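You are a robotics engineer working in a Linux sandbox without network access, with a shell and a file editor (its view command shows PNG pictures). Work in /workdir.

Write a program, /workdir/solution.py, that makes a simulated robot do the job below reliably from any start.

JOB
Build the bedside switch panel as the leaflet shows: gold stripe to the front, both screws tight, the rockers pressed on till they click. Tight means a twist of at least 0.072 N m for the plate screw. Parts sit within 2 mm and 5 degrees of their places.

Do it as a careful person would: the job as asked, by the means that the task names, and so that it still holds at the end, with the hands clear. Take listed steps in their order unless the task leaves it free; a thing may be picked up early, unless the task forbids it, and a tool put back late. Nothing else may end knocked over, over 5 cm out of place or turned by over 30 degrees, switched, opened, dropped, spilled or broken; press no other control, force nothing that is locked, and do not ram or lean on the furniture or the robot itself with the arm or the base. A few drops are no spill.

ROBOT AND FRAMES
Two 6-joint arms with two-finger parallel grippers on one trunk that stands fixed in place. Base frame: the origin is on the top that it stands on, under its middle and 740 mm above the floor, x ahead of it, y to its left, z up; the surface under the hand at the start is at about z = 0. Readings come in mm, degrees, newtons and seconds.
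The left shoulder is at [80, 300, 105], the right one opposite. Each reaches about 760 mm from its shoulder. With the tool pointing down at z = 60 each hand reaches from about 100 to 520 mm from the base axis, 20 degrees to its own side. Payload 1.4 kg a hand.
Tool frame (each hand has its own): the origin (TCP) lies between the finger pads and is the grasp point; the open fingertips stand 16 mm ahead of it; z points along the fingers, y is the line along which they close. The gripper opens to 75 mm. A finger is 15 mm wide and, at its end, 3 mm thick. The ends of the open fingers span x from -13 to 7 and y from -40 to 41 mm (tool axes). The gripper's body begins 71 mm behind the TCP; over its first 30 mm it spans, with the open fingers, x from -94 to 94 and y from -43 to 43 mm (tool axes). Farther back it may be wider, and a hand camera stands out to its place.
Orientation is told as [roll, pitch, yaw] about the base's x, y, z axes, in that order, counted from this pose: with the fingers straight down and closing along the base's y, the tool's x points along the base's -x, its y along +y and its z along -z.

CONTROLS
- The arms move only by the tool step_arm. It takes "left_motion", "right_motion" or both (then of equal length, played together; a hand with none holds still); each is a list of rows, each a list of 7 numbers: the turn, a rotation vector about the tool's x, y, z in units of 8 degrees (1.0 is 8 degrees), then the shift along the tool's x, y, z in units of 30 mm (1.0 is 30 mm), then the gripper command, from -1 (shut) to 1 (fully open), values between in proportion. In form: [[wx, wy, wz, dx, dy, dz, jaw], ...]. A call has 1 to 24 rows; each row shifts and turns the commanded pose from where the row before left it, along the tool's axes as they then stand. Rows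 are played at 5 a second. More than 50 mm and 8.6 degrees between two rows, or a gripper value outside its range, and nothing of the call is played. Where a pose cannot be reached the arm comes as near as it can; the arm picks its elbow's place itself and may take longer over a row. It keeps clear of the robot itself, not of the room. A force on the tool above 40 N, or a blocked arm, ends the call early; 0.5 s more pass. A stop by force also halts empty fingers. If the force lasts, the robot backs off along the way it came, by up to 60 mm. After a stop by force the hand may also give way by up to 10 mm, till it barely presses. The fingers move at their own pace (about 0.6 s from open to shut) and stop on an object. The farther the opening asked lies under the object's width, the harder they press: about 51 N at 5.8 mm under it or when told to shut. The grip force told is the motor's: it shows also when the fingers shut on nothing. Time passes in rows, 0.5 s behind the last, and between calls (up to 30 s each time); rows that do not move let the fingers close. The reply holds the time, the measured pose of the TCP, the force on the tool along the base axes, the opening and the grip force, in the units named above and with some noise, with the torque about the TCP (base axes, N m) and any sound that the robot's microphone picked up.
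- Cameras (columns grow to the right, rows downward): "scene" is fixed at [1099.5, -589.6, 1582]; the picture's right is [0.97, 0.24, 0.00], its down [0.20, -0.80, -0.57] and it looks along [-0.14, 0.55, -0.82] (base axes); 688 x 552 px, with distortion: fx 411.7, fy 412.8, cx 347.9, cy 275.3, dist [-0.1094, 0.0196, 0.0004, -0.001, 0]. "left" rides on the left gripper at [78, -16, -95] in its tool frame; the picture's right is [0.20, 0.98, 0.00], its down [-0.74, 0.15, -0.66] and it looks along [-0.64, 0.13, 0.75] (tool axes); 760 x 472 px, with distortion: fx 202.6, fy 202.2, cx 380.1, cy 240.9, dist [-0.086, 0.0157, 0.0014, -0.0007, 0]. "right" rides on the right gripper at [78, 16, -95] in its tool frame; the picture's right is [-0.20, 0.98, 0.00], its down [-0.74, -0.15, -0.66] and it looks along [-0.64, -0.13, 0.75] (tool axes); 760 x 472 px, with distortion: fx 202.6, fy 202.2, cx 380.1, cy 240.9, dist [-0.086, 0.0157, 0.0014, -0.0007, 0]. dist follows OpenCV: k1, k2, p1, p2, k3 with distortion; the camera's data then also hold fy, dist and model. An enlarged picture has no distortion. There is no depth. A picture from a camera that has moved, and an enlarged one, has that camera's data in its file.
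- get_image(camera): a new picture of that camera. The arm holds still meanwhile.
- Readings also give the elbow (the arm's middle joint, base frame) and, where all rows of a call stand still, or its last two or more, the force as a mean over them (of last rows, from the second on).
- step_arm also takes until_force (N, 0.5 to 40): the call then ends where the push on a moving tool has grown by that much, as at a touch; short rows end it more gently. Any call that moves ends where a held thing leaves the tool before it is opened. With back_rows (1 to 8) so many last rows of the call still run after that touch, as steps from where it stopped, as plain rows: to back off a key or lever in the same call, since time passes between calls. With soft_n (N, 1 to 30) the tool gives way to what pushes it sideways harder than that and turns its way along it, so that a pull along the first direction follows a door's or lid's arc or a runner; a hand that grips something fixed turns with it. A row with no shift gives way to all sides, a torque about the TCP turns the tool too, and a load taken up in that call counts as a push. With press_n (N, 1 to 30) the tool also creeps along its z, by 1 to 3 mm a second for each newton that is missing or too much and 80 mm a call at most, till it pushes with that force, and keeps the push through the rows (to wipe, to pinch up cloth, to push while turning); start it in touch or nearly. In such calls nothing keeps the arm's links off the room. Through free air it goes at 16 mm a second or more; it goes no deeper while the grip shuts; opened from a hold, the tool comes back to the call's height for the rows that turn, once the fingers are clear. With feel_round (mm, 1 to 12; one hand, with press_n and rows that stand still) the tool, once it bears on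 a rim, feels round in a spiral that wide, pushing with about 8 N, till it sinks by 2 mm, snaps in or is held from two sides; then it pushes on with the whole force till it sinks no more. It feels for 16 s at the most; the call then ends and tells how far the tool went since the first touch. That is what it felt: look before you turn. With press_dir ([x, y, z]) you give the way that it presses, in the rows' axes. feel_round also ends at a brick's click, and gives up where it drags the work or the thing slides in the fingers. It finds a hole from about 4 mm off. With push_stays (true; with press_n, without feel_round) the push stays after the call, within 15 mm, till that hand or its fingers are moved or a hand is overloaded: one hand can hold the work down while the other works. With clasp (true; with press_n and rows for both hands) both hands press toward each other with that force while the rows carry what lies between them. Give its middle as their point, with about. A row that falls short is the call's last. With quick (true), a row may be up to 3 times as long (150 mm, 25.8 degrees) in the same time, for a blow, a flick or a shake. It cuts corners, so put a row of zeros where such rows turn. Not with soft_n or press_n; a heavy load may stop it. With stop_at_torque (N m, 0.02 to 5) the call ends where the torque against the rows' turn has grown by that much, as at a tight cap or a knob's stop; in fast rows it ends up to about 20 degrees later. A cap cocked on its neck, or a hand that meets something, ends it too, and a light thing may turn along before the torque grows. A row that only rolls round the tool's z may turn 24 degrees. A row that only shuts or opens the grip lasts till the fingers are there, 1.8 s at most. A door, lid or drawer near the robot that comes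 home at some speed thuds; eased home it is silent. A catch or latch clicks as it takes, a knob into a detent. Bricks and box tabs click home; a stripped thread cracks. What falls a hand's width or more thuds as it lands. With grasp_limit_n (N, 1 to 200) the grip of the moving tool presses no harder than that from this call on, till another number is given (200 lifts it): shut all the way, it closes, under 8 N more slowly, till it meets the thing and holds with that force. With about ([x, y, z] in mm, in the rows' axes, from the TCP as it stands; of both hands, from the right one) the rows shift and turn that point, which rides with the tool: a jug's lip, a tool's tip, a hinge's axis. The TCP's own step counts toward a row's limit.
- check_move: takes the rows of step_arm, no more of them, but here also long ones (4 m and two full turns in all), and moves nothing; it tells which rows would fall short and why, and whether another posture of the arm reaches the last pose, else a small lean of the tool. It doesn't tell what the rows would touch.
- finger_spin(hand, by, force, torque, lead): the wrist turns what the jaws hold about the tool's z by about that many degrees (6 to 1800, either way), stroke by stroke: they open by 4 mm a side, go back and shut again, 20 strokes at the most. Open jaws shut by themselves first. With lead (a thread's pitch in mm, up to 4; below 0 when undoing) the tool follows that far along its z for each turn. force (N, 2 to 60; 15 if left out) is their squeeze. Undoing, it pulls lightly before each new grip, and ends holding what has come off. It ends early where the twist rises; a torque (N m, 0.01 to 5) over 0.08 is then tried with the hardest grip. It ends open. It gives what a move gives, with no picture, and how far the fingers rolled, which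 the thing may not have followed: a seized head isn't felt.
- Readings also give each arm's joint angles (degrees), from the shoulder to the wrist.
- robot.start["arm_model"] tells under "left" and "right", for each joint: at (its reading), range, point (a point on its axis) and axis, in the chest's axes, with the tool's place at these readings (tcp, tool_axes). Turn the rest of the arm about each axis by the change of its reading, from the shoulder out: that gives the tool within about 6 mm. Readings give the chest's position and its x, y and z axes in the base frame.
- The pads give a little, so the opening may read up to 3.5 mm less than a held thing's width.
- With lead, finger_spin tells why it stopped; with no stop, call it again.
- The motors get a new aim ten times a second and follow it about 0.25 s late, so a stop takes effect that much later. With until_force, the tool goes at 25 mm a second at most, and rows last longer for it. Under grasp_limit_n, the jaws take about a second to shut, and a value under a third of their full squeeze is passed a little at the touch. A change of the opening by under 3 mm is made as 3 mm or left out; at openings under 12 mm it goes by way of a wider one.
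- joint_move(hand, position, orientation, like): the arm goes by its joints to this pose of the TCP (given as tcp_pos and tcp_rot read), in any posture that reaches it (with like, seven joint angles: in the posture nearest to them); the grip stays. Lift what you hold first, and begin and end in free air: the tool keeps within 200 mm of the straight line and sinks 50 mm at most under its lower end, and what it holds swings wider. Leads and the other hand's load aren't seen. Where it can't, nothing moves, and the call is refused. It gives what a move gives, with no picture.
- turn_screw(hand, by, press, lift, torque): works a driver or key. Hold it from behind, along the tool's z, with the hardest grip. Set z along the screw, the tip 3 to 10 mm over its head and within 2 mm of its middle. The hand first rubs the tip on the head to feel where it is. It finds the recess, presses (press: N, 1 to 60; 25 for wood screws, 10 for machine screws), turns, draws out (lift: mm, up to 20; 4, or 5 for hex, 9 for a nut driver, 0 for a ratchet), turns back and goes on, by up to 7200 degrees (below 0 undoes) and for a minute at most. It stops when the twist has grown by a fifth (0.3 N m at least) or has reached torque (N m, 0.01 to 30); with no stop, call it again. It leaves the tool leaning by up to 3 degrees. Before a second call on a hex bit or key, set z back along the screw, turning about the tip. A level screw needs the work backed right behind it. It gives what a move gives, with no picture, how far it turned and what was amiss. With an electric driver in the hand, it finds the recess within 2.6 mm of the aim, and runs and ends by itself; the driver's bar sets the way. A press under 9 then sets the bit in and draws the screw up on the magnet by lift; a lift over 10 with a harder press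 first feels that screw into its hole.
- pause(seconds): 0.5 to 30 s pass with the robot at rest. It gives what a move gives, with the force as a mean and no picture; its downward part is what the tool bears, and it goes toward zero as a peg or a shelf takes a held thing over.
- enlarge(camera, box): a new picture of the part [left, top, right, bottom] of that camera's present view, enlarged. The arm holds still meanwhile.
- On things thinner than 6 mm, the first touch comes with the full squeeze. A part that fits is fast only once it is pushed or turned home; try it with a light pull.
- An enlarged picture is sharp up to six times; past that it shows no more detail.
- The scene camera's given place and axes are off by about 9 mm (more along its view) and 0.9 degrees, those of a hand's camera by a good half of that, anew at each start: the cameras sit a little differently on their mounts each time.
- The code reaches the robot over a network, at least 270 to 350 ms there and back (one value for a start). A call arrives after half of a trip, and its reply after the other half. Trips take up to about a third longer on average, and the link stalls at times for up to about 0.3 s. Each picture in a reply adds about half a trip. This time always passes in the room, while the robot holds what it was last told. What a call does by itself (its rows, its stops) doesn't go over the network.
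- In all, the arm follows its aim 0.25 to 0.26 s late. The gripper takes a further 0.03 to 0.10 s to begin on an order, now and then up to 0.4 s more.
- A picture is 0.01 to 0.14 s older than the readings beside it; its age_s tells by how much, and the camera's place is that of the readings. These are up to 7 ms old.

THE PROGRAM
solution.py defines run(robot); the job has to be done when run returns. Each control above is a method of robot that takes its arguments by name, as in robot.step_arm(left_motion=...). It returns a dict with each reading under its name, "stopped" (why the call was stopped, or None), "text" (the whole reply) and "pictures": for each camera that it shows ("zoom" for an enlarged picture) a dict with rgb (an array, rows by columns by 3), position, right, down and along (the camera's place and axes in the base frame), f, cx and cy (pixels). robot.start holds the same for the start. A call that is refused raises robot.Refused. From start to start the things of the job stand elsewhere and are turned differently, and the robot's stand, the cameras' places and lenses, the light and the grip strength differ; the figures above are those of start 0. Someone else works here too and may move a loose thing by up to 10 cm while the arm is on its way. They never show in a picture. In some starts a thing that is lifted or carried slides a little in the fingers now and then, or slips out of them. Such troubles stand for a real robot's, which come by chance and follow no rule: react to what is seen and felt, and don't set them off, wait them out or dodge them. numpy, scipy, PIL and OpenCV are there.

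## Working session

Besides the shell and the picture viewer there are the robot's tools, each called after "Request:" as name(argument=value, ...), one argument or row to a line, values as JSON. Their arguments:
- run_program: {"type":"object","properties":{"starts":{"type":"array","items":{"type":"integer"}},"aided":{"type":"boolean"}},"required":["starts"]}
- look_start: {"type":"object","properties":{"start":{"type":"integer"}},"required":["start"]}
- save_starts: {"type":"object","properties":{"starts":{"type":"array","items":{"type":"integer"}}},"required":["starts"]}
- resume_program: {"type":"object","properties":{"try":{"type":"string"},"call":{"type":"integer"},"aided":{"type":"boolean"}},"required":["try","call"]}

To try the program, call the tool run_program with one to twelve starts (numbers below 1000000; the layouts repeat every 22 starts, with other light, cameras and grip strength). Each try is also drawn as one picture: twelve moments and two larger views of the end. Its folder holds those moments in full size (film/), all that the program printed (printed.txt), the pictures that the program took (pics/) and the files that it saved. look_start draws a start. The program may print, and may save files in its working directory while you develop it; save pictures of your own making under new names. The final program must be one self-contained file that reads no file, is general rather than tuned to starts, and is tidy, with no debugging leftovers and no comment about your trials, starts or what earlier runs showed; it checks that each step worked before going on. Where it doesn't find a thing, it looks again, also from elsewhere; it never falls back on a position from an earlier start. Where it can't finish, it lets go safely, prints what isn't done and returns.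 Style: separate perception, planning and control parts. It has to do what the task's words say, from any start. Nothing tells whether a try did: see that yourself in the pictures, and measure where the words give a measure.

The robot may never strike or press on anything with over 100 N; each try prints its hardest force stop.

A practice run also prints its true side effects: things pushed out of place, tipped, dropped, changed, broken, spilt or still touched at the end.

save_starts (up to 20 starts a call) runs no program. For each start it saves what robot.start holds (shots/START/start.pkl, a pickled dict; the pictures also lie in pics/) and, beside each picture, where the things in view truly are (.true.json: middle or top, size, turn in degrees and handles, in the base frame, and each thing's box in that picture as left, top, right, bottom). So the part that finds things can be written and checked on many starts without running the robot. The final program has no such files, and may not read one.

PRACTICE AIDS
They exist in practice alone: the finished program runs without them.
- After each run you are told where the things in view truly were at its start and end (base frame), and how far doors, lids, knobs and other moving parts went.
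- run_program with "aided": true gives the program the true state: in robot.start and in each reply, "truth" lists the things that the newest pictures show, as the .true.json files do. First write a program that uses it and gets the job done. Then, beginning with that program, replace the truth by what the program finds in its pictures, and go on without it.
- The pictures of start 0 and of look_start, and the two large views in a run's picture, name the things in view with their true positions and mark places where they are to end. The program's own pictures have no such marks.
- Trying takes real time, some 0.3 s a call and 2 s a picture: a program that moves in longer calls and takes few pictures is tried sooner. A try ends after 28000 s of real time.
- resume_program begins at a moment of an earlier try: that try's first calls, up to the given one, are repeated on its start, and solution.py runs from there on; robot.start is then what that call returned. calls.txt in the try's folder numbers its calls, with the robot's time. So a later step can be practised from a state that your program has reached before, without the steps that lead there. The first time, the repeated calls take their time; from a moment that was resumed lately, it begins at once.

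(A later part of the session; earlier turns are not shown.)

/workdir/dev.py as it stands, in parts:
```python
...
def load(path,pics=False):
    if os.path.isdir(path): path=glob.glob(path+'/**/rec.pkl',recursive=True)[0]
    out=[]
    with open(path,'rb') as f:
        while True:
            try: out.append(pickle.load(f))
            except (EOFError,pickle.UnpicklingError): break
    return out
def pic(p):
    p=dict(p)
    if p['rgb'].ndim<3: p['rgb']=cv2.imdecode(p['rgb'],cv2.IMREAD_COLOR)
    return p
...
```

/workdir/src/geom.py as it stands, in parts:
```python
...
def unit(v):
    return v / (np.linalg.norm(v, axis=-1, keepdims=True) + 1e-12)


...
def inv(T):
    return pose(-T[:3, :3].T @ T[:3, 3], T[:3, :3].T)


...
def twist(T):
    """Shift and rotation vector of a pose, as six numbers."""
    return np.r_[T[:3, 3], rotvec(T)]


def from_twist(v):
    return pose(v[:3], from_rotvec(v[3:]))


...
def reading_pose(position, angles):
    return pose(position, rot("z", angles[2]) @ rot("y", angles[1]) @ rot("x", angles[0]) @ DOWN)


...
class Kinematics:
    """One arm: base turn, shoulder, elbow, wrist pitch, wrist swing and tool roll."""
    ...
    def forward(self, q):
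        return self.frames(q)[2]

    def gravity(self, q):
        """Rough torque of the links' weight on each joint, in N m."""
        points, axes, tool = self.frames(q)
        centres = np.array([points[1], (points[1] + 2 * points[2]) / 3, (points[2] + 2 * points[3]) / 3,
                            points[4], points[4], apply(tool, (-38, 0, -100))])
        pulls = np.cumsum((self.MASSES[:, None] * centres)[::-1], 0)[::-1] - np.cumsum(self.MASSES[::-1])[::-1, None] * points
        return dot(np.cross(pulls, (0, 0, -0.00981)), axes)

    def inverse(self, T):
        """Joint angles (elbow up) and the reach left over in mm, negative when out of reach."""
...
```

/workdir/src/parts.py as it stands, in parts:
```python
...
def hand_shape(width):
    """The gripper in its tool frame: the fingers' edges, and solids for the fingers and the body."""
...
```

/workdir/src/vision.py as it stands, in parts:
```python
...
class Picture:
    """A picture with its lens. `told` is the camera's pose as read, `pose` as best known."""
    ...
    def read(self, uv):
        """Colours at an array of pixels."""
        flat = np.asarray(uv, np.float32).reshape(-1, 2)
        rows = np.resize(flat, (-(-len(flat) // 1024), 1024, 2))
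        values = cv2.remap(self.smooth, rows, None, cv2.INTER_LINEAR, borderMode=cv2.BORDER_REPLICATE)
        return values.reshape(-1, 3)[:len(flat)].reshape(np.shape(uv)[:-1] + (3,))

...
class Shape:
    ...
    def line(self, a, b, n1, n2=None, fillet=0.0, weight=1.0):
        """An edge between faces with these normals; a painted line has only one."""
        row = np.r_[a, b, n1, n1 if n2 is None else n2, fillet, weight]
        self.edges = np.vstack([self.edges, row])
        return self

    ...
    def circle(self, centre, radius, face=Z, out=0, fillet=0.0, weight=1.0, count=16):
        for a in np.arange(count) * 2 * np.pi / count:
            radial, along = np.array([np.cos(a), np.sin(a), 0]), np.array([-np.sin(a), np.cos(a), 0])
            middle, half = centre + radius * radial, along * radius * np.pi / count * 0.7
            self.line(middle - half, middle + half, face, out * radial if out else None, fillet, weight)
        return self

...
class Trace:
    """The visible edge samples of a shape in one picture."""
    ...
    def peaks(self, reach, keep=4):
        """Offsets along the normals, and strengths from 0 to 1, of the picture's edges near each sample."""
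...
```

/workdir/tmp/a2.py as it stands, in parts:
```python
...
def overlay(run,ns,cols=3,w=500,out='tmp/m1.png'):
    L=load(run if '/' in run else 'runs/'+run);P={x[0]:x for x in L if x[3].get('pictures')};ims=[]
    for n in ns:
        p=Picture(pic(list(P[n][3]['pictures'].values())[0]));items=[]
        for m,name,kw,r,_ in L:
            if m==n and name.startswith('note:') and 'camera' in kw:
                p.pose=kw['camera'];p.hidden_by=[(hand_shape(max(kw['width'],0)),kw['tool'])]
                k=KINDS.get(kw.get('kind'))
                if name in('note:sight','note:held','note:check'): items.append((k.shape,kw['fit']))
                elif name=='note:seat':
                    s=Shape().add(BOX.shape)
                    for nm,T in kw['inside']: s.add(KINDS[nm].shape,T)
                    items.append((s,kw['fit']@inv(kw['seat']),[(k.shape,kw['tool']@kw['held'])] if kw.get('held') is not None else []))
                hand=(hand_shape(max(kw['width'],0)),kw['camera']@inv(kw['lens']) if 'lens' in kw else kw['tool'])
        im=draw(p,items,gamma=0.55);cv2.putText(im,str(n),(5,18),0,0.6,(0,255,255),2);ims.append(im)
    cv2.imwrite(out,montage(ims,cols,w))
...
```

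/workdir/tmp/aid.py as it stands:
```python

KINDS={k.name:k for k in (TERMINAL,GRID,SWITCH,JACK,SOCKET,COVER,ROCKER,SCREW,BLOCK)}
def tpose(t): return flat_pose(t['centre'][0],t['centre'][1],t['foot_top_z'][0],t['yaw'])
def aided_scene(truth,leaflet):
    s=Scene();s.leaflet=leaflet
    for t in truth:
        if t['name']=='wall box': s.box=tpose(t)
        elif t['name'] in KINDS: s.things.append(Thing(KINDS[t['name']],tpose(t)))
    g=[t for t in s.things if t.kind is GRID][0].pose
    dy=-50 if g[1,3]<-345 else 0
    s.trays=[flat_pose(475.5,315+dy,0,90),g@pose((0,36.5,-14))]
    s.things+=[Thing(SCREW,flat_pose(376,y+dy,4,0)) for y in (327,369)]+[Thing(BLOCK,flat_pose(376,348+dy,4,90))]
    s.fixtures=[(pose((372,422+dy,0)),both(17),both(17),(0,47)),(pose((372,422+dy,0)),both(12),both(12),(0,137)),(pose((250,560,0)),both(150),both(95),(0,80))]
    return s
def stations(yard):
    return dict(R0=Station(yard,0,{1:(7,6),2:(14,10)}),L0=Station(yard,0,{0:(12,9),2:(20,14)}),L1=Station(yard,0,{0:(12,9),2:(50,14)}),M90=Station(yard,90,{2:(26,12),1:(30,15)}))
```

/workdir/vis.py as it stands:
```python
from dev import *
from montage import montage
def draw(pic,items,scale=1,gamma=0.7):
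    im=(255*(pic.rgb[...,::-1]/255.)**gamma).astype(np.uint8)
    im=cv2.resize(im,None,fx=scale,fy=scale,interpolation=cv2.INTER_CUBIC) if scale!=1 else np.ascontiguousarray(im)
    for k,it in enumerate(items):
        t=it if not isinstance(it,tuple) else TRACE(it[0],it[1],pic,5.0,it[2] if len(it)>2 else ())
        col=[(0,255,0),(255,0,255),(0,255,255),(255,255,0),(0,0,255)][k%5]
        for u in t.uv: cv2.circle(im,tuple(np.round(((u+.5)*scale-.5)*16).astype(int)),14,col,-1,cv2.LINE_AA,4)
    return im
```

```bash
cd /workdir && cat tmp/base.py dev.py; cat > tmp/y2.py <<'E'
import sys,os,glob,collections
os.environ['SRC']='geom vision parts things calib plan plan2 plan3'
exec(open('tmp/base.py').read())
D=collections.defaultdict(list)
for run in sorted(sum((glob.glob(f'runs/{a}*') for a in sys.argv[1:]),[])):
    for n,name,kw,r,w in load(run):
        if name in('note:sight','note:held','note:seat','note:check','note:box'): D[name[5:],kw.get('kind','')].append(kw['support'])
for k in sorted(D):
    v=np.sort(D[k]);print(k,len(v),'low',v[:9].round(2),'med',np.median(v).round(2))
E
./py tmp/y2.py 028 032
```

```text
import sys,pickle,json,os
for f in os.environ.get('SRC','geom vision parts things calib plan').split(): exec(compile(open(f'src/{f}.py').read(),f'src/{f}.py','exec'))
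from dev import *
import vis; vis.TRACE=Trace
from vis import draw,montage
exec(open('tmp/aid.py').read())
LF=pickle.load(open('data/leaf.pkl','rb'))
def truth(st):
    T={}
    for c in ('scene','left','right'):
        for t in json.load(open(f'shots/{st}/pics/000_{c}.true.json'))['things']: T[t['name'],tuple(t['centre'])]=t
    return list(T.values())
def scene_of(st): return aided_scene(truth(st),LF[int(st)%10])
import pickle,glob,cv2,numpy as np,os
np.set_printoptions(precision=2,suppress=True,linewidth=190)
def load(path,pics=False):
    if os.path.isdir(path): path=glob.glob(path+'/**/rec.pkl',recursive=True)[0]
    out=[]
    with open(path,'rb') as f:
        while True:
            try: out.append(pickle.load(f))
            except (EOFError,pickle.UnpicklingError): break
    return out
def pic(p):
    p=dict(p)
    if p['rgb'].ndim<3: p['rgb']=cv2.imdecode(p['rgb'],cv2.IMREAD_COLOR)
    return p
def save(name,rgb): cv2.imwrite(name,rgb[...,::-1])
def head(path):
    return open(path).read().split("\nif __name__")[0]
('box', '') 178 low [0.14 0.2  0.21 0.25 0.28 0.34 0.36 0.46 0.58] med 0.71
('check', 'cover plate') 8 low [0.68 0.68 0.69 0.69 0.69 0.69 0.7  0.75] med 0.69
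('check', 'grid frame') 9 low [0.71 0.71 0.71 0.71 0.73 0.74 0.76 0.77 0.78] med 0.73
('check', 'screw') 90 low [0.16 0.18 0.19 0.24 0.24 0.25 0.25 0.27 0.31] med 0.49
('check', 'socket module') 8 low [0.41 0.43 0.47 0.7  0.7  0.76 0.77 0.77] med 0.7
('check', 'switch module') 43 low [0.29 0.32 0.32 0.34 0.34 0.36 0.37 0.37 0.38] med 0.59
('check', 'switch rocker') 19 low [0.33 0.37 0.4  0.42 0.43 0.43 0.44 0.44 0.45] med 0.46
('check', 'telephone jack module') 8 low [0.3  0.34 0.35 0.35 0.36 0.69 0.75 0.78] med 0.36
('check', 'terminal block') 9 low [0.41 0.48 0.52 0.52 0.55 0.56 0.56 0.58 0.66] med 0.55
('held', 'cover plate') 24 low [0.69 0.7  0.76 0.76 0.76 0.77 0.78 0.78 0.78] med 0.79
('held', 'grid frame') 27 low [0.68 0.7  0.7  0.7  0.7  0.71 0.71 0.71 0.71] med 0.73
('held', 'screw') 56 low [0.41 0.44 0.51 0.52 0.58 0.59 0.6  0.63 0.64] med 0.7
('held', 'socket module') 38 low [0.45 0.45 0.47 0.5  0.51 0.53 0.53 0.53 0.53] med 0.6
('held', 'switch module') 155 low [0.37 0.38 0.38 0.39 0.41 0.41 0.41 0.42 0.42] med 0.56
('held', 'switch rocker') 131 low [0.48 0.48 0.5  0.52 0.53 0.54 0.55 0.56 0.57] med 0.71
('held', 'telephone jack module') 28 low [0.45 0.46 0.48 0.48 0.52 0.52 0.53 0.54 0.55] med 0.58
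('held', 'terminal block') 36 low [0.35 0.37 0.39 0.4  0.4  0.43 0.46 0.47 0.48] med 0.53
('seat', 'cover plate') 16 low [0.69 0.69 0.71 0.71 0.73 0.73 0.74 0.74 0.74] med 0.74
('seat', 'grid frame') 18 low [0.65 0.66 0.67 0.67 0.69 0.7  0.7  0.72 0.73] med 0.73
('seat', 'screw') 146 low [0.63 0.66 0.66 0.66 0.66 0.66 0.66 0.67 0.67] med 0.76
('seat', 'socket module') 26 low [0.5  0.51 0.52 0.53 0.54 0.54 0.54 0.55 0.55] med 0.57
('seat', 'switch module') 92 low [0.43 0.44 0.44 0.46 0.46 0.47 0.47 0.48 0.48] med 0.6
('seat', 'switch rocker') 101 low [0.52 0.55 0.56 0.56 0.56 0.57 0.57 0.58 0.58] med 0.62
('seat', 'telephone jack module') 17 low [0.46 0.5  0.5  0.51 0.52 0.52 0.52 0.53 0.56] med 0.56
('seat', 'terminal block') 26 low [0.63 0.64 0.64 0.64 0.64 0.65 0.65 0.66 0.66] med 0.68
('sight', 'cover plate') 8 low [0.78 0.78 0.78 0.79 0.8  0.8  0.82 0.82] med 0.79
('sight', 'grid frame') 9 low [0.62 0.62 0.65 0.65 0.66 0.67 0.68 0.69 0.7 ] med 0.66
('sight', 'screw') 37 low [0.07 0.07 0.07 0.09 0.1  0.1  0.13 0.13 0.14] med 0.18
('sight', 'screw block') 37 low [0.37 0.37 0.38 0.38 0.38 0.38 0.38 0.38 0.38] med 0.41
('sight', 'socket module') 12 low [0.58 0.59 0.61 0.63 0.63 0.66 0.66 0.67 0.67] med 0.66
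('sight', 'switch module') 78 low [0.11 0.37 0.38 0.38 0.38 0.38 0.39 0.39 0.39] med 0.52
('sight', 'switch rocker') 31 low [0.09 0.49 0.56 0.56 0.57 0.57 0.58 0.59 0.62] med 0.64
('sight', 'telephone jack module') 11 low [0.47 0.55 0.56 0.56 0.57 0.6  0.62 0.63 0.65] med 0.6
('sight', 'terminal block') 10 low [0.51 0.59 0.6  0.6  0.61 0.61 0.61 0.61 0.63] med 0.61
```

```bash
cd /workdir && cat > tmp/y3.py <<'E'
import sys,os,glob,collections
os.environ['SRC']='geom vision parts things calib plan plan2 plan3'
exec(open('tmp/base.py').read())
kindname=sys.argv[1];k=KINDS[kindname];sh=k.shape
acc=collections.defaultdict(list)
for run in sorted(sum((glob.glob(f'runs/{a}*') for a in sys.argv[2:]),[])):
    L=load(run);P={x[0]:x for x in L if x[3].get('pictures')}
    for n,name,kw,r,w in L:
        if name in('note:sight','note:held') and kw.get('kind')==kindname and kw['support']>.35 and n%2:
            p=Picture(pic(list(P[n][3]['pictures'].values())[0]));p.pose=kw['camera'];p.hidden_by=[(hand_shape(max(kw['width'],0)),kw['tool'])]
            T=kw['fit'];t=Trace(sh,T,p,6.0);off,s=t.peaks(8)
            e=sh.edges[t.index];out=unit(e[:,6:9]+e[:,9:12])
            # direction: horizontal outward normal
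            h=e[:,6:9]+e[:,9:12];h[:,2]=0;h=unit(h+1e-9)@T[:3,:3].T
            g=np.einsum('ni,nij,nj->n',t.normal,t.slope,h)
            sc=np.linalg.norm(t.slope,axis=(1,2))/np.sqrt(2)
            j=(s*np.exp(-.5*(off/(.8*sc[:,None]))**2)).argmax(1);o=off[np.arange(len(j)),j];ss=s[np.arange(len(j)),j]
            for i in set(t.index):
                m=t.index==i;gg=g[m].mean()
                acc[i].append((np.median(o[m])/sc[m].mean()*np.sign(gg),ss[m].mean(),t.weight[m].sum(),t.weight[m].max()))
for i in sorted(acc):
    a=np.array(acc[i]);e=sh.edges[i]
    for nm,m in (('sil',a[:,3]>.3*e[13]),('cre',a[:,3]<=.3*e[13])):
        if m.sum()>4: b=a[m];print(i,e[:6].round(1).tolist(),nm,m.sum(),f'off {np.median(b[:,0]):.2f} iqr {np.subtract(*np.percentile(b[:,0],[75,25])):.2f} str {b[:,1].mean():.2f} w {b[:,2].mean():.0f}')
E
./py tmp/y3.py 'switch module' 028 032
```

```text
4 [-10.0, -20.3, 0.0, 10.0, -20.3, 0.0] sil 8 off -0.88 iqr 0.09 str 0.78 w 11
5 [-10.0, 20.3, 0.0, 10.0, 20.3, 0.0] sil 45 off -0.90 iqr 0.13 str 0.77 w 11
6 [-11.0, -19.3, 0.0, -11.0, 19.3, 0.0] sil 29 off -0.30 iqr 0.64 str 0.69 w 25
7 [11.0, -19.3, 0.0, 11.0, 19.3, 0.0] sil 10 off -0.48 iqr 0.31 str 0.55 w 24
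8 [-11.0, -20.3, 0.5, -11.0, -20.3, 15.1] sil 37 off 0.01 iqr 0.17 str 0.70 w 13
9 [-11.0, 20.3, 0.5, -11.0, 20.3, 15.1] sil 29 off -0.06 iqr 0.18 str 0.63 w 15
9 [-11.0, 20.3, 0.5, -11.0, 20.3, 15.1] cre 45 off -0.08 iqr 0.21 str 0.76 w 2
10 [11.0, -20.3, 0.5, 11.0, -20.3, 15.1] sil 11 off -0.37 iqr 0.41 str 0.56 w 13
10 [11.0, -20.3, 0.5, 11.0, -20.3, 15.1] cre 11 off -0.16 iqr 0.32 str 0.82 w 1
11 [11.0, 20.3, 0.5, 11.0, 20.3, 15.1] sil 55 off -0.24 iqr 0.21 str 0.63 w 8
12 [-11.7, -28.0, 17.6, 11.7, -28.0, 17.6] sil 69 off 0.11 iqr 0.29 str 0.78 w 20
13 [-11.7, 28.0, 17.6, 11.7, 28.0, 17.6] sil 84 off 0.03 iqr 0.11 str 0.78 w 22
14 [-12.2, -27.5, 17.6, -12.2, 27.5, 17.6] sil 110 off 0.01 iqr 0.16 str 0.72 w 30
15 [12.2, -27.5, 17.6, 12.2, 27.5, 17.6] sil 96 off 0.04 iqr 0.11 str 0.79 w 18
16 [-11.7, -28.0, 15.6, 11.7, -28.0, 15.6] sil 30 off -0.06 iqr 0.11 str 0.78 w 23
17 [-11.7, 28.0, 15.6, 11.7, 28.0, 15.6] sil 45 off -0.01 iqr 0.07 str 0.70 w 25
18 [-12.2, -27.5, 15.6, -12.2, 27.5, 15.6] sil 29 off 0.02 iqr 0.07 str 0.64 w 64
19 [12.2, -27.5, 15.6, 12.2, 27.5, 15.6] sil 10 off -0.01 iqr 0.18 str 0.60 w 62
20 [-10.7, -23.6, 26.3, 10.7, -23.6, 26.3] sil 84 off 0.01 iqr 0.08 str 0.83 w 15
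20 [-10.7, -23.6, 26.3, 10.7, -23.6, 26.3] cre 30 off 0.44 iqr 0.39 str 0.65 w 6
21 [-10.7, 23.6, 26.3, 10.7, 23.6, 26.3] sil 69 off -0.00 iqr 0.13 str 0.78 w 15
21 [-10.7, 23.6, 26.3, 10.7, 23.6, 26.3] cre 45 off -0.27 iqr 0.89 str 0.61 w 6
22 [-12.2, -22.1, 26.3, -12.2, 22.1, 26.3] sil 40 off 0.02 iqr 0.14 str 0.75 w 27
22 [-12.2, -22.1, 26.3, -12.2, 22.1, 26.3] cre 74 off 0.13 iqr 0.54 str 0.71 w 8
23 [12.2, -22.1, 26.3, 12.2, 22.1, 26.3] sil 75 off 0.01 iqr 0.10 str 0.81 w 34
23 [12.2, -22.1, 26.3, 12.2, 22.1, 26.3] cre 39 off 0.26 iqr 0.24 str 0.70 w 7
24 [-10.7, -23.6, 17.6, 10.7, -23.6, 17.6] sil 30 off -0.20 iqr 0.06 str 0.70 w 10
25 [-10.7, 23.6, 17.6, 10.7, 23.6, 17.6] sil 45 off -0.24 iqr 0.08 str 0.79 w 11
26 [-12.2, -22.1, 17.6, -12.2, 22.1, 17.6] sil 29 off -0.02 iqr 0.09 str 0.56 w 26
27 [12.2, -22.1, 17.6, 12.2, 22.1, 17.6] sil 10 off 0.09 iqr 0.30 str 0.65 w 25
28 [-12.2, -23.6, 18.1, -12.2, -23.6, 24.8] sil 59 off 0.27 iqr 0.28 str 0.81 w 7
29 [-12.2, 23.6, 18.1, -12.2, 23.6, 24.8] sil 29 off 0.45 iqr 0.26 str 0.77 w 8
29 [-12.2, 23.6, 18.1, -12.2, 23.6, 24.8] cre 45 off 0.30 iqr 0.21 str 0.83 w 2
30 [12.2, -23.6, 18.1, 12.2, -23.6, 24.8] sil 11 off 0.49 iqr 0.37 str 0.69 w 7
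30 [12.2, -23.6, 18.1, 12.2, -23.6, 24.8] cre 29 off 0.35 iqr 0.17 str 0.84 w 2
31 [12.2, 23.6, 18.1, 12.2, 23.6, 24.8] sil 55 off 0.31 iqr 0.27 str 0.74 w 7
32 [-3.7, -7.5, 30.5, 3.7, -7.5, 30.5] sil 55 off -0.05 iqr 0.15 str 0.71 w 7
32 [-3.7, -7.5, 30.5, 3.7, -7.5, 30.5] cre 59 off -0.05 iqr 0.62 str 0.67 w 2
33 [-3.7, 7.5, 30.5, 3.7, 7.5, 30.5] sil 59 off 0.16 iqr 0.35 str 0.75 w 8
33 [-3.7, 7.5, 30.5, 3.7, 7.5, 30.5] cre 55 off -0.03 iqr 0.14 str 0.69 w 2
34 [-5.0, -6.2, 30.5, -5.0, 6.2, 30.5] sil 40 off -0.05 iqr 0.17 str 0.82 w 12
34 [-5.0, -6.2, 30.5, -5.0, 6.2, 30.5] cre 74 off 0.17 iqr 0.67 str 0.72 w 3
35 [5.0, -6.2, 30.5, 5.0, 6.2, 30.5] sil 74 off -0.11 iqr 0.20 str 0.78 w 13
35 [5.0, -6.2, 30.5, 5.0, 6.2, 30.5] cre 40 off 0.29 iqr 0.25 str 0.76 w 3
36 [-3.7, -7.5, 26.3, 3.7, -7.5, 26.3] sil 30 off 0.17 iqr 0.17 str 0.78 w 7
37 [-3.7, 7.5, 26.3, 3.7, 7.5, 26.3] sil 49 off 0.09 iqr 0.08 str 0.72 w 8
38 [-5.0, -6.2, 26.3, -5.0, 6.2, 26.3] sil 51 off -0.15 iqr 0.29 str 0.80 w 13
39 [5.0, -6.2, 26.3, 5.0, 6.2, 26.3] sil 23 off -0.25 iqr 0.31 str 0.77 w 13
```

```bash
cd /workdir && ./py tmp/a1.py 032_start19 262 354 land,sight,held,misgrip | cut -c1-200; cat > tmp/y4.py <<'E'
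import sys,os,glob,collections
os.environ['SRC']='geom vision parts things calib plan plan2 plan3'
exec(open('tmp/base.py').read())
for n,name,kw,r,w in load('runs/'+sys.argv[1]):
    if int(sys.argv[2])<=n<=int(sys.argv[3]):
        if 'left_tcp_pos' in r:
            s=sys.argv[4];m=kw.get(s+'_motion',[])
            print(n,name,len(m),round(r['time_s'],1),r[s+'_tcp_pos'],r[s+'_tcp_rot'],r[s+'_width'],r[s+'_wrist_force'],r[s+'_joint angles'])
        elif name=='note:held': print('   held',twist(inv(kw['tool'])@kw['guess']).round(1),(inv(kw['tool'])@kw['fit'])[:3,3].round(1),(inv(kw['tool'])@kw['guess'])[:3,3].round(1))
E
./py tmp/y4.py 032_start19 275 285 left;./py tmp/y4.py 032_start19 340 353 left
```

```text
265 sight switch 1.9 -0.6 1.9 -0.0 0.2 -0.2 | 0.41 439
267 land miss=(4.6 1.7 1.0)
269 land miss=(1.9 1.5 1.6)
271 land miss=(0.7 0.8 0.5)
272 misgrip width=50.80 wanted=47
275 sight switch -1.2 -3.3 1.0 -0.0 0.1 -0.6 | 0.44 449
277 land miss=(3.3 1.9 0.1)
279 land miss=(0.8 0.3 1.4)
281 land miss=(0.7 1.1 -0.1)
284 held switch 0.6 0.7 -0.5 -0.0 0.0 0.0 | 0.42 379
286 held switch 0.0 0.0 -0.0 -0.0 0.0 0.0 | 0.38 330
288 land miss=(-0.9 1.3 5.8)
290 land miss=(-0.1 0.5 0.6)
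291 held switch -0.0 -0.0 -0.0 -0.0 0.0 0.0 | 0.39 348
299 land miss=(0.5 1.0 5.1)
301 land miss=(0.3 0.8 0.6)
302 held switch -0.0 -0.0 -0.0 -0.0 -0.0 0.0 | 0.41 351
310 land miss=(-0.1 2.3 5.8)
312 land miss=(0.0 0.8 2.1)
313 held switch 0.0 -0.0 0.0 0.0 0.0 -0.0 | 0.37 359
323 sight switch -2.6 -0.0 -0.2 0.0 0.1 -1.2 | 0.50 225
325 land miss=(-1.1 0.3 1.7)
327 land miss=(10.8 1.6 13.3)
329 land miss=(-1.8 -1.0 -9.6)
331 land miss=(-0.2 -0.8 -3.0)
334 held switch 0.6 0.5 -0.0 -0.0 0.0 0.0 | 0.56 203
336 held switch -0.0 0.0 0.0 -0.0 -0.0 -0.0 | 0.42 227
341 sight switch 2.0 -1.1 0.7 -0.0 -0.1 0.0 | 0.42 438
343 land miss=(8.8 1.8 3.4)
345 land miss=(-5.1 0.3 -1.5)
347 land miss=(5.3 1.2 2.2)
349 land miss=(-4.9 -0.1 -2.3)
352 held switch 7.5 1.1 -0.6 1.4 -2.6 -0.2 | 0.44 369
354 held switch 0.2 -0.1 -0.6 -0.0 -0.0 0.0 | 0.42 315
276 step_arm 5 661.4 [268.0, 319.6, 44.8] [0.7, 2.2, 1.9] 58.9 [0.2, 1.0, 1.2] [-4.2, 1.0, 0.0, 122.6, 58.5, 90.8, -2.3]
277 step_arm 4 663.1 [268.7, 319.7, 33.9] [0.8, 2.1, 1.5] 58.9 [0.2, 0.2, 2.5] [-4.2, 2.0, 0.0, 124.3, 55.8, 90.9, -2.7]
278 step_arm 5 664.9 [266.7, 320.1, 47.7] [0.8, 2.1, 1.4] 58.9 [1.1, 0.7, -2.0] [-4.2, 0.4, 0.0, 122.6, 59.1, 90.9, -2.8]
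279 step_arm 5 666.7 [271.2, 321.3, 32.6] [0.8, 1.9, 1.4] 58.9 [-0.2, -0.4, 1.6] [-4.4, 2.4, 0.0, 124.0, 55.4, 90.9, -3.1]
280 step_arm 5 668.5 [266.9, 318.7, 47.1] [0.8, 2.2, 0.7] 58.9 [-0.2, -0.2, -1.1] [-3.8, 0.6, 0.0, 122.5, 59.1, 90.9, -3.1]
281 step_arm 5 670.4 [271.3, 320.5, 34.2] [0.8, 2.1, 1.0] 58.9 [0.0, -1.1, 1.3] [-4.1, 2.4, 0.0, 123.7, 55.9, 91.0, -3.1]
282 step_arm 2 672.3 [271.3, 320.9, 34.2] [0.9, 2.0, 1.0] 46.2 [1.6, -0.5, 5.6] [-4.2, 2.4, 0.0, 123.7, 55.8, 91.0, -3.2]
283 step_arm 7 674.5 [267.6, 317.0, 70.3] [0.6, 2.9, 0.2] 46.2 [-0.2, 0.4, -1.6] [-3.4, -0.1, 0.0, 117.9, 65.1, 90.8, -3.2]
   held [ -2.7   0.   36.4   0.  179.4  -0. ] [-3.3  0.7 36.9] [-2.7  0.  36.4]
285 step_arm 14 679.1 [391.7, 101.2, 101.5] [-3.1, -3.3, 0.4] 46.2 [-3.2, 2.4, -0.8] [27.3, 30.6, 0.0, 70.5, 74.5, 88.8, 27.7]
340 step_arm 19 778.6 [266.9, 323.4, 61.3] [0.5, 1.9, 1.8] 59.1 [-1.3, -0.2, -0.4] [-5.3, -0.7, 0.0, 120.2, 62.2, 90.6, -3.5]
342 step_arm 5 781.2 [263.3, 323.1, 41.9] [0.7, 2.9, 2.3] 59.1 [0.6, 0.3, 1.1] [-5.2, 1.0, 0.0, 123.5, 58.4, 90.8, -2.9]
343 step_arm 4 782.8 [262.5, 323.4, 30.8] [0.7, 3.0, 2.0] 59.1 [-0.2, -0.8, 1.8] [-5.2, 1.9, 0.0, 125.3, 55.7, 90.8, -3.2]
344 step_arm 5 784.6 [267.7, 324.3, 47.1] [0.7, 1.7, 2.1] 59.1 [0.3, 0.0, -1.7] [-5.3, 0.4, 0.0, 122.6, 58.6, 90.8, -3.2]
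345 step_arm 5 786.5 [276.7, 324.9, 35.9] [0.8, 1.5, 2.1] 59.1 [-2.9, -0.2, -0.1] [-5.3, 3.0, 0.0, 122.6, 55.9, 90.9, -3.2]
346 step_arm 4 788.1 [268.7, 322.5, 46.8] [0.8, 1.9, 1.6] 59.1 [0.1, 0.3, -2.0] [-4.8, 0.8, 0.0, 122.3, 58.8, 90.9, -3.2]
347 step_arm 5 790.0 [265.9, 323.9, 32.0] [0.8, 2.8, 1.9] 59.1 [0.6, -1.2, 2.3] [-5.2, 2.3, 0.0, 124.6, 55.9, 90.9, -3.3]
348 step_arm 5 791.9 [267.9, 324.0, 46.2] [0.8, 1.8, 1.9] 59.1 [-0.4, -0.2, -1.8] [-5.2, 0.6, 0.0, 122.6, 58.5, 90.9, -3.3]
349 step_arm 5 793.6 [276.5, 325.3, 36.7] [0.8, 1.5, 1.7] 59.1 [-2.2, -2.3, -0.4] [-5.2, 2.9, 0.0, 122.5, 56.0, 90.9, -3.5]
350 step_arm 2 795.6 [277.7, 325.7, 36.7] [0.9, 1.5, 1.7] 45.9 [-2.7, -1.4, 0.7] [-5.3, 3.1, 0.0, 122.3, 56.0, 90.9, -3.6]
351 step_arm 7 797.8 [275.7, 323.5, 71.3] [0.5, 1.9, 1.3] 45.9 [0.7, 0.8, -1.0] [-4.9, 0.7, 0.0, 116.6, 64.5, 90.7, -3.6]
   held [  4.2   0.   38.6   0.  179.8  -0. ] [-3.3  1.2 39.2] [ 4.2  0.  38.6]
353 step_arm 14 802.3 [419.8, 100.5, 104.6] [-4.7, -1.8, 0.1] 45.9 [-3.0, 1.6, -1.2] [25.0, 38.7, 0.0, 57.1, 80.5, 86.5, 25.1]
```

```bash
cd /workdir && cat > tmp/y5.py <<'E'
import sys,os,glob,collections
os.environ['SRC']='geom vision parts things calib plan plan2 plan3'
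exec(open('tmp/base.py').read())
out=[]
for run in sorted(sum((glob.glob(f'runs/{a}*') for a in sys.argv[1:]),[])):
    C={};Q={}
    for n,name,kw,r,w in load(run):
        for s in ('left','right'):
            K=Kinematics(s)
            if name=='joint_move' and kw['hand']==s: C[s]=reading_pose(kw['position'],kw['orientation'])
            if s+'_tcp_pos' not in r: continue
            M=reading_pose(r[s+'_tcp_pos'],r[s+'_tcp_rot']);q=K.inverse(M)[0]
            if name=='step_arm' and s+'_motion' in kw and s in C:
                rows=np.array(kw[s+'_motion']);c0=K.inverse(C[s])[0];cs=[c0]
                for row in rows: C[s]=C[s]@from_twist(np.r_[row[3:6]*30,row[:3]*8]);cs.append(K.inverse(C[s])[0])
                if r.get('stopped') or 'out of reach' in r['text']:
                    C[s]=M
                    if 'out of reach' in r['text']: del C[s]
                elif not np.abs(rows[-1,:6]).any() or np.abs(rows[-1,:6]).max()<1e-6:
                    cs=np.array(cs);out.append(dict(run=run,n=n,side=s,q=q,q0=Q[s],cs=cs,lag=cs[-1]-q,g=K.gravity(q),force=r[s+'_wrist_force'],z=M[2,3],width=r[s+'_width']))
            Q[s]=q
pickle.dump(out,open('data/lags.pkl','wb'));print(len(out))
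E
./py tmp/y5.py 028 032; cat > tmp/y6.py <<'E'
import pickle,numpy as np,cv2
D=pickle.load(open('data/lags.pkl','rb'))
runs=sorted({d['run'] for d in D})
W,H=490,360;img=np.full((H*2,W*3,3),255,np.uint8)
cols=[(0,0,255),(0,160,0),(255,0,0),(0,160,255),(200,0,200),(200,200,0),(0,0,0),(120,120,120),(0,90,160)]
for j in range(6):
    x0,y0=j%3*W,j//3*H;gs=np.array([d['g'][j] for d in D]);lo,hi=np.percentile(gs,[0.5,99.5]);lo-=.01;hi+=.01
    for v in (-2,-1,0,1,2): y=int(y0+H/2-v*60);cv2.line(img,(x0,y),(x0+W-10,y),(200,200,200))
    cv2.putText(img,f'J{j+1} g {lo:.1f}..{hi:.1f}',(x0+5,y0+15),0,.5,(0,0,0))
    for d in D:
        mv=d['q'][j]-d['q0'][j];cs=d['cs'][:,j]
        mono=np.all(np.diff(cs)[-4:]*np.sign(mv)>-1e-3)
        if abs(mv)>.6 and mono and d['side']=='left' and np.linalg.norm(d['force'])<7 and abs(d['lag'][j])<2.9:
            cv2.circle(img,(int(x0+(d['g'][j]-lo)/(hi-lo)*(W-10)+(np.random.rand()*300-150 if j==0 else 0)),int(y0+H/2-d['lag'][j]*60)),2 if mv>0 else 1,cols[runs.index(d['run'])],1 if mv>0 else -1)
cv2.imwrite('tmp/m1.png',img)
E
./py tmp/y6.py
```

```text
6483
```

View /workdir/tmp/m1.png

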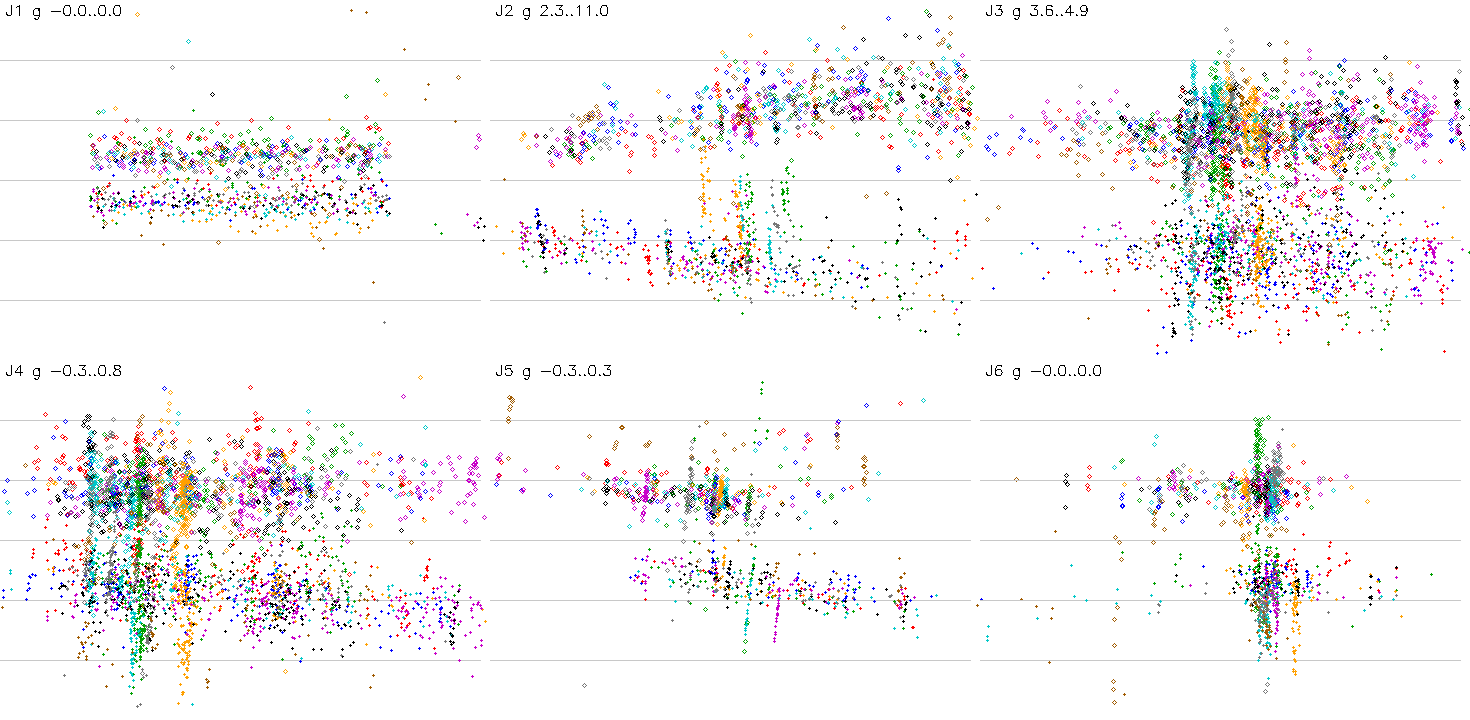

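```bash
cd /workdir && cat > tmp/y7.py <<'E'
import pickle,numpy as np
np.set_printoptions(precision=2,suppress=True,linewidth=190)
D=pickle.load(open('data/lags.pkl','rb'))
for d in D:
    if '032' in d['run'] and (340<=d['n']<=349 or 323<=d['n']<=331):
        print(d['n'],*(f"J{j+1} {d['q0'][j]:.2f}->{d['q'][j]:.2f} c{d['cs'][-5:-1,j]-d['q'][j]}" for j in (1,2,3)))
E
./py tmp/y7.py
```

```text
324 J2 47.39->47.11 c[1.24 1.24 1.24 1.24] J3 50.73->58.11 c[-4.68 -3.27 -2.3  -1.86] J4 62.33->56.87 c[ 2.8   1.4   0.41 -0.04]
325 J2 47.11->47.14 c[1.21 1.09 1.09 1.19] J3 58.11->58.11 c[-1.86 -1.13 -1.45 -1.59] J4 56.87->54.73 c[ 2.1   0.25 -0.36 -0.64]
326 J2 47.14->47.14 c[1.12 1.12 1.12 1.12] J3 58.11->56.95 c[-0.19 -1.58 -2.67 -3.17] J4 54.73->57.40 c[-1.76 -0.22  0.94  1.46]
327 J2 47.14->47.09 c[ 1.17 -1.05 -1.11] J3 56.95->60.19 c[-6.41 -1.3  -1.07] J4 57.40->55.23 c[ 3.64 -0.46 -1.03]
328 J2 47.09->47.15 c[-1.06 -1.06  1.15  1.18] J3 60.19->57.21 c[ 0.04 -1.99 -2.98 -3.43] J4 55.23->57.44 c[-0.56  0.61  1.17  1.43]
329 J2 47.15->48.35 c[0.5  1.35 2.03 2.35] J3 57.21->53.26 c[ 1.45 -0.82 -2.57 -3.38] J4 57.44->59.09 c[-0.58  0.3   0.99  1.31]
330 J2 48.35->47.77 c[ 2.93 -0.96 -1.55] J3 53.26->57.73 c[-7.84 -2.25 -1.48] J4 59.09->57.62 c[ 2.77 -0.29 -0.65]
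331 J2 47.77->47.89 c[1.41 1.8  2.11 2.25] J3 57.73->55.57 c[-0.29 -1.65 -2.68 -3.15] J4 57.62->57.31 c[0.88 0.98 1.07 1.1 ]
340 J2 -8.43->-0.59 c[0.75 0.91 0.98 1.02] J3 126.20->120.22 c[-1.26 -1.4  -1.46 -1.49] J4 64.98->62.23 c[-1.29 -1.35 -1.37 -1.38]
342 J2 -0.59->0.98 c[-0.14  0.38  0.79  0.97] J3 120.22->123.51 c[-1.27 -0.48  0.09  0.35] J4 62.23->58.37 c[ 1.59  0.03 -1.11 -1.63]
343 J2 0.98->1.88 c[0.08 0.61 0.92 1.06] J3 123.51->125.34 c[-1.48  0.04  0.31  0.43] J4 58.37->55.74 c[ 0.99 -0.15 -1.39 -1.95]
344 J2 1.88->0.38 c[ 0.3  -0.15 -0.4  -0.51] J3 125.34->122.60 c[ 0.9  -0.33 -1.09 -1.44] J4 55.74->58.68 c[-1.88 -0.9  -0.32 -0.06]
345 J2 0.38->3.02 c[-1.13 -0.08  0.69  1.05] J3 122.60->122.55 c[-1.15 -1.15 -1.15 -1.32] J4 58.68->55.89 c[ 0.83 -0.35 -1.2  -1.59]
346 J2 3.02->0.76 c[ 3.3   0.31 -0.52 -0.89] J3 122.55->122.33 c[-1.1  -0.98 -1.2  -1.25] J4 55.89->58.76 c[-4.46 -1.51 -0.66 -0.27]
347 J2 0.76->2.30 c[-2.43  0.32  0.84  1.07] J3 122.33->124.55 c[-3.43 -0.11  0.25  0.41] J4 58.76->55.90 c[ 1.21 -0.29 -1.39 -1.88]
348 J2 2.30->0.57 c[ 0.52 -0.09 -0.51 -0.7 ] J3 124.55->122.64 c[ 0.28 -0.6  -1.26 -1.56] J4 55.90->58.54 c[-1.87 -0.98 -0.34 -0.05]
349 J2 0.57->2.90 c[-1.    0.03  0.8   1.15] J3 122.64->122.47 c[-1.12 -1.29 -1.41 -1.47] J4 58.54->56.07 c[ 0.59 -0.54 -1.36 -1.73]
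```

```bash
cd /workdir && sed -n 40,92p src/geom.py; cat > tmp/y7.py <<'E'
import sys,os
os.environ['SRC']='geom'
exec(open('tmp/base.py').read().split('from dev')[0])
np.set_printoptions(precision=1,suppress=True,linewidth=190)
D=pickle.load(open('data/lags.pkl','rb'));K=Kinematics('left')
for d in D:
    if sys.argv[1] in d['run'] and d['side']=='left' and d['n']<int(sys.argv[2]):
        mv=d['q']-d['q0'];last=np.sign(d['cs'][-1]-d['cs'][max(-6,-len(d['cs']))])
        if (np.abs(mv)>3).sum()>=5 and (np.sign(mv)==last).all():
            F=np.array([.4,.5+.1*d['g'][1],.9,.85,.8,.8]);e=d['lag']-np.sign(mv)*F
            print(d['n'],d['q'].round(),e,twist(inv(K.forward(d['q']))@K.forward(d['q']+e)))
E
./py tmp/y7.py 032 500
```

```text
def rotvec(R):
    return np.degrees(Rotation.from_matrix(R[:3, :3]).as_rotvec())


def pose(p=(0, 0, 0), R=None):
    T = np.eye(4)
    T[:3, 3] = p
    if R is not None:
        T[:3, :3] = R
    return T


def flat_pose(x, y, z, yaw):
    return pose((x, y, z), rot("z", yaw))


def level_pose(T, z):
    """T laid flat at this height."""
    return flat_pose(*T[:2, 3], z, yaw_of(T))


def inv(T):
    return pose(-T[:3, :3].T @ T[:3, 3], T[:3, :3].T)


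def apply(T, points):
    return np.asarray(points, float) @ T[:3, :3].T + T[:3, 3]


def shifted(T, d):
    return pose(T[:3, 3] + d, T[:3, :3])


def yaw_of(T):
    return np.degrees(np.arctan2(T[1, 0] - T[0, 1], T[0, 0] + T[1, 1]))


def tilt_of(T):
    return np.degrees(np.arccos(np.clip(abs(T[2, 2]), 0, 1)))


def wrap(degrees, period=360.0):
    return (degrees + period / 2) % period - period / 2


def twist(T):
    """Shift and rotation vector of a pose, as six numbers."""
    return np.r_[T[:3, 3], rotvec(T)]


def from_twist(v):
    return pose(v[:3], from_rotvec(v[3:]))
4 [  40.   14.   91.   66.  120. -108.] [ 0.1 -0.2 -0.2 -0.2  0.6 -0.2] [ 2.4  0.8 -2.5 -0.3  0.7 -0. ]
7 [ -5.  18.  70.  78.  79. -14.] [-0.  -0.2  0.1 -0.2 -0.1  0.1] [-0.6 -0.3 -0.7  0.  -0.4 -0. ]
11 [-30.  17.  81.  76.  71.  97.] [-0.1 -0.3 -0.1 -0.1  0.1  0.1] [ 0.  -0.9 -1.9  0.5 -0.1 -0. ]
13 [-4.  3. 78. 72. 90.  0.] [ 0.2 -0.3 -0.1 -0.2  0.1 -0.3] [-1.5 -0.6 -1.7  0.  -0.6  0.4]
151 [-30.  -2. 146.  57.  29.  36.] [-0.2  0.8 -1.3  0.1 -0.2 -0.8] [-2.6 -5.4 -2.3  0.5 -0.2  1.1]
153 [-22. -11. 152.  47.  28.  50.] [-0.5  1.6 -1.2  0.9 -1.2 -0.8] [ 0.2 -6.  -2.5  0.7  1.1 -0.7]
157 [-24. -11. 150.  53.  28.  48.] [-0.7  1.  -1.1  0.4  0.3 -1.8] [-3.2 -3.5 -2.4  0.2 -0.4  1.2]
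162 [ -5.  18.  71.  78.  79. -13.] [-0.2  0.  -1.   0.1  0.2 -0.5] [-3.6  2.4 -3.7 -0.4 -0.9  0.5]
166 [-30.  17.  82.  76.  71.  97.] [-0.2 -0.1 -1.3  0.2  0.3 -0.4] [ 0.5 -4.  -6.2  1.2 -0.2  0.6]
168 [ 26.  41.  66.  61.  64. 109.] [-0.1 -0.  -0.6  0.3  0.5 -0.9] [ 0.  -1.2 -2.4  0.4 -0.4  1. ]
170 [-4.  8. 78. 73. 90.  1.] [-0.2 -0.5 -0.3 -0.5  0.4 -0.7] [-3.8  2.6 -4.  -0.4 -1.4  0.6]
199 [ 45.  26.  88.  36. 117.  40.] [-0.1 -0.3  0.9 -1.6  0.9 -1. ] [-3.   1.8  2.2 -0.2 -1.3  0.5]
202 [ 40.  21. 104.  23. 114.  34.] [-2.8 -0.1  1.6  5.7  7.  -1. ] [  8.4  55.2   5.2 -11.1   1.7   2.2]
203 [ 26.   9. 121.  14. 106.  21.] [-2.9  0.   0.9  3.5  8.3 -1.1] [  6.7  49.8   1.9 -11.    1.1   0.4]
209 [ 8. 28. 76. 71. 79. 88.] [-0.3 -0.1 -0.8  0.1  0.6 -0.5] [-3.3 -3.  -3.7  0.8 -0.6  0.3]
211 [11. 49. 47. 65. 95. 16.] [ 0.   0.1 -1.1 -0.   0.6 -0.7] [-5.7  0.9 -2.9 -0.3 -1.2  0.6]
222 [ 29.  11.  98.  57.  72. -59.] [ 0.  -0.5  0.1 -0.2  0.6 -0.8] [ 0.   2.2 -2.6 -0.8  0.2  1.1]
239 [  40.   13.   90.   67.  119. -108.] [ 0.1 -0.7  1.1 -1.3  1.5 -0.7] [ 3.3 -0.7 -1.3 -0.3  1.7  0.4]
242 [ -5.  18.  71.  78.  79. -14.] [-0.1 -0.1 -0.7 -0.3  0.3 -0.3] [-3.6  2.3 -2.8 -0.6 -0.9  0.4]
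246 [-30.  17.  82.  76.  71.  97.] [-0.2 -0.  -1.1 -0.3  0.2 -0.3] [ 0.4 -5.6 -5.4  1.5 -0.1  0.6]
248 [-2. 46. 53. 61. 89. -1.] [ 0.  -0.  -0.7 -0.   0.5 -0.6] [-3.9  1.7 -2.6 -0.5 -0.7  0.7]
264 [ -5.  -0. 120.  62.  91.  -3.] [-0.4  0.  -0.5 -0.5  0.6 -0.7] [-4.5  3.9 -1.3 -0.7 -1.   0.3]
285 [27. 31. 71. 74. 89. 28.] [-0.2 -0.4  0.2 -0.7  0.8 -0.7] [-3.6  2.6 -0.6 -0.3 -1.1  0.5]
322 [-8. 47. 51. 62. 89. -4.] [-0.2  0.7 -2.5  0.4  0.2 -0.8] [-8.6  3.6 -3.8 -0.4 -1.3  0.6]
335 [ -2.  -8. 126.  63. 110.  89.] [-0.5 -0.1 -0.2 -1.2  1.1 -0.6] [-5.6 -5.7  0.4  1.2 -1.1 -0.4]
340 [ -5.  -1. 120.  62.  91.  -3.] [-0.5  0.1 -0.6 -0.5  0.6 -0.8] [-5.   4.5 -1.3 -0.7 -0.9  0.3]
353 [25. 39. 57. 80. 87. 25.] [-0.1 -0.4  0.3 -0.6  0.7 -0.5] [-2.7  2.3 -1.  -0.4 -0.9  0.5]
370 [  -7.   54.   41.   83.   95. -110.] [-0.2  1.1 -3.1  1.1  0.8 -0.7] [ 6.1  3.7 -4.9 -0.5  1.1  0.4]
375 [  40.   14.   90.   67.  119. -107.] [-0.  -0.8  1.4 -1.5  1.6 -1. ] [ 4.  -1.2 -0.5 -0.3  1.7  0.5]
378 [ -5.  18.  70.  78.  79. -14.] [-0.1 -0.2 -0.2 -0.8  0.2 -0.2] [-3.8  2.2 -1.2 -0.5 -1.1  0.3]
382 [-30.  17.  83.  76.  71.  96.] [ 0.1  0.1 -1.1 -0.4  0.5 -0.2] [ 1.2 -5.4 -4.   1.4 -0.4  0.7]
384 [ 7. 33. 69. 77. 76. 87.] [-0.1  0.1 -0.6 -0.4  0.7 -0.7] [-2.4 -3.4 -1.3  0.8 -0.8  0.9]
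387 [  -5.   54.   42.   83.  100. -104.] [-0.2  0.6 -2.2  0.2  0.8 -0.5] [ 6.1  5.1 -5.  -1.1  1.1  0.1]
392 [  40.   14.   91.   67.  119. -108.] [-0.2 -0.5  0.9 -1.3  1.4 -0.8] [ 4.7 -0.5 -0.1 -0.2  1.6  0.2]
395 [ -5.  18.  70.  78.  79. -14.] [-0.1 -0.1 -0.5 -0.6  0.3 -0.1] [-3.9  2.5 -2.1 -0.6 -1.1  0.2]
399 [-30.  18.  82.  76.  71.  97.] [-0.2 -0.3 -0.6 -0.8  0.2 -0.2] [ 0.2 -5.  -4.4  1.6 -0.   0.6]
401 [ 6. 32. 69. 77. 76. 87.] [ 0.   0.3 -0.8 -0.4  0.9 -0.7] [-2.3 -4.  -0.5  0.8 -0.9  1. ]
404 [  -5.   54.   41.   83.  101. -103.] [-0.1  0.9 -2.7  0.5  0.8 -0.6] [ 5.6  5.9 -5.4 -1.1  1.1  0.2]
409 [  40.   14.   90.   67.  119. -108.] [-0.1 -0.7  1.1 -1.6  1.4 -1. ] [ 4.4 -0.  -0.4 -0.5  1.6  0.3]
412 [ -5.  18.  70.  78.  79. -14.] [-0.1  0.  -0.8 -0.4  0.3 -0.2] [-4.3  2.3 -2.5 -0.6 -1.   0.3]
416 [-30.  17.  83.  76.  71.  96.] [ 0.1  0.2 -1.5 -0.3  0.4 -0.1] [ 2.1 -6.3 -4.9  1.5 -0.2  0.7]
418 [ 6. 32. 70. 77. 76. 86.] [ 0.   0.5 -1.4 -0.1  0.9 -0.3] [-2.3 -5.5 -1.8  0.9 -1.   0.6]
420 [19. 47. 50. 84. 90. 19.] [-0.2  0.5 -1.  -0.2  1.  -0.6] [-5.3  2.8 -0.  -0.7 -1.   0.5]
427 [ 6. 32. 72. 76. 76. 85.] [-0.3  0.2 -1.3  0.3  0.2 -0.3] [-2.3 -4.2 -4.6  0.9 -0.3  0.2]
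430 [  -5.   52.   44.   81.  101. -105.] [-0.2  1.5 -3.7  0.7  0.7 -0.4] [ 6.1  7.3 -4.2 -1.1  1.  -0. ]
435 [  40.   13.   91.   67.  120. -108.] [-0.2 -0.4  0.7 -1.5  1.2 -0.7] [ 5.1  0.5  0.1 -0.4  1.5 -0.1]
438 [ -5.  18.  70.  78.  79. -14.] [ 0.1  0.  -0.5 -0.7  0.4 -0.1] [-4.7  1.5 -1.2 -0.7 -1.   0.4]
442 [-30.  17.  83.  76.  71.  97.] [ 0.1 -0.  -1.1 -0.4  0.4 -0.2] [ 1.7 -5.1 -4.4  1.4 -0.3  0.8]
444 [ 5. 32. 71. 77. 76. 86.] [ 0.2  0.5 -1.4  0.   1.1 -0.3] [-1.7 -4.7 -1.6  0.7 -1.1  0.7]
447 [  -7.   55.   41.   83.   96. -107.] [-0.1  1.4 -3.6  1.1  0.8 -0.5] [ 5.7  5.6 -4.4 -0.8  1.   0.3]
452 [  40.   14.   91.   67.  119. -107.] [-0.2 -0.6  1.1 -1.5  1.6 -1. ] [ 5.4 -0.6 -0.  -0.3  1.8  0.3]
455 [ -5.  19.  70.  78.  79. -14.] [-0.1 -0.1 -0.6 -0.4  0.3 -0.3] [-3.9  2.2 -2.8 -0.6 -1.   0.4]
459 [-30.  17.  83.  76.  71.  97.] [ 0.1  0.2 -1.3 -0.4  0.6 -0.1] [ 1.6 -6.1 -4.1  1.5 -0.4  0.7]
461 [ 6. 32. 71. 77. 76. 86.] [-0.   0.3 -1.2 -0.1  1.  -0.6] [-2.5 -4.6 -2.4  0.9 -1.   0.9]
464 [  -7.   52.   43.   83.   96. -112.] [-0.2  0.7 -2.3  0.1  0.8 -0.7] [ 6.4  5.5 -4.9 -1.   1.3  0.4]
470 [-26. -15. 152.  58.  29.  42.] [-0.7  2.2 -1.1 -0.3 -0.3 -1.9] [-4.6 -4.8 -2.   0.5  0.2  0.9]
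471 [-16. -21. 159.  36.  28.  66.] [-1.   2.7 -1.4  0.7 -0.3 -3.5] [-3.9 -3.1 -1.7  0.   0.3  1.2]
473 [-10. -29. 163.  28.  28.  79.] [-1.1  3.3 -1.  -0.3 -0.7 -3.2] [-4.5 -3.6 -0.9  0.1  0.3  0.9]
477 [-15. -25. 157.  40.  28.  69.] [-1.3  2.8 -1.4  0.7 -0.5 -4. ] [-4.1 -4.3 -2.5  0.3  0.3  1.5]
482 [ -5.  18.  70.  78.  78. -14.] [ 0.   0.1 -0.7 -0.5  0.4 -0.5] [-4.5  2.2 -1.7 -0.7 -1.   0.8]
486 [-30.  17.  83.  76.  71.  97.] [ 0.2  0.2 -1.4 -0.2  0.6 -0.3] [ 1.7 -5.9 -4.2  1.4 -0.4  0.9]
490 [-4.  8. 79. 72. 90.  0.] [ 0.2 -0.4  0.1 -1.1  0.7 -0.8] [-4.4  1.5 -1.5 -0.6 -1.4  1. ]
```

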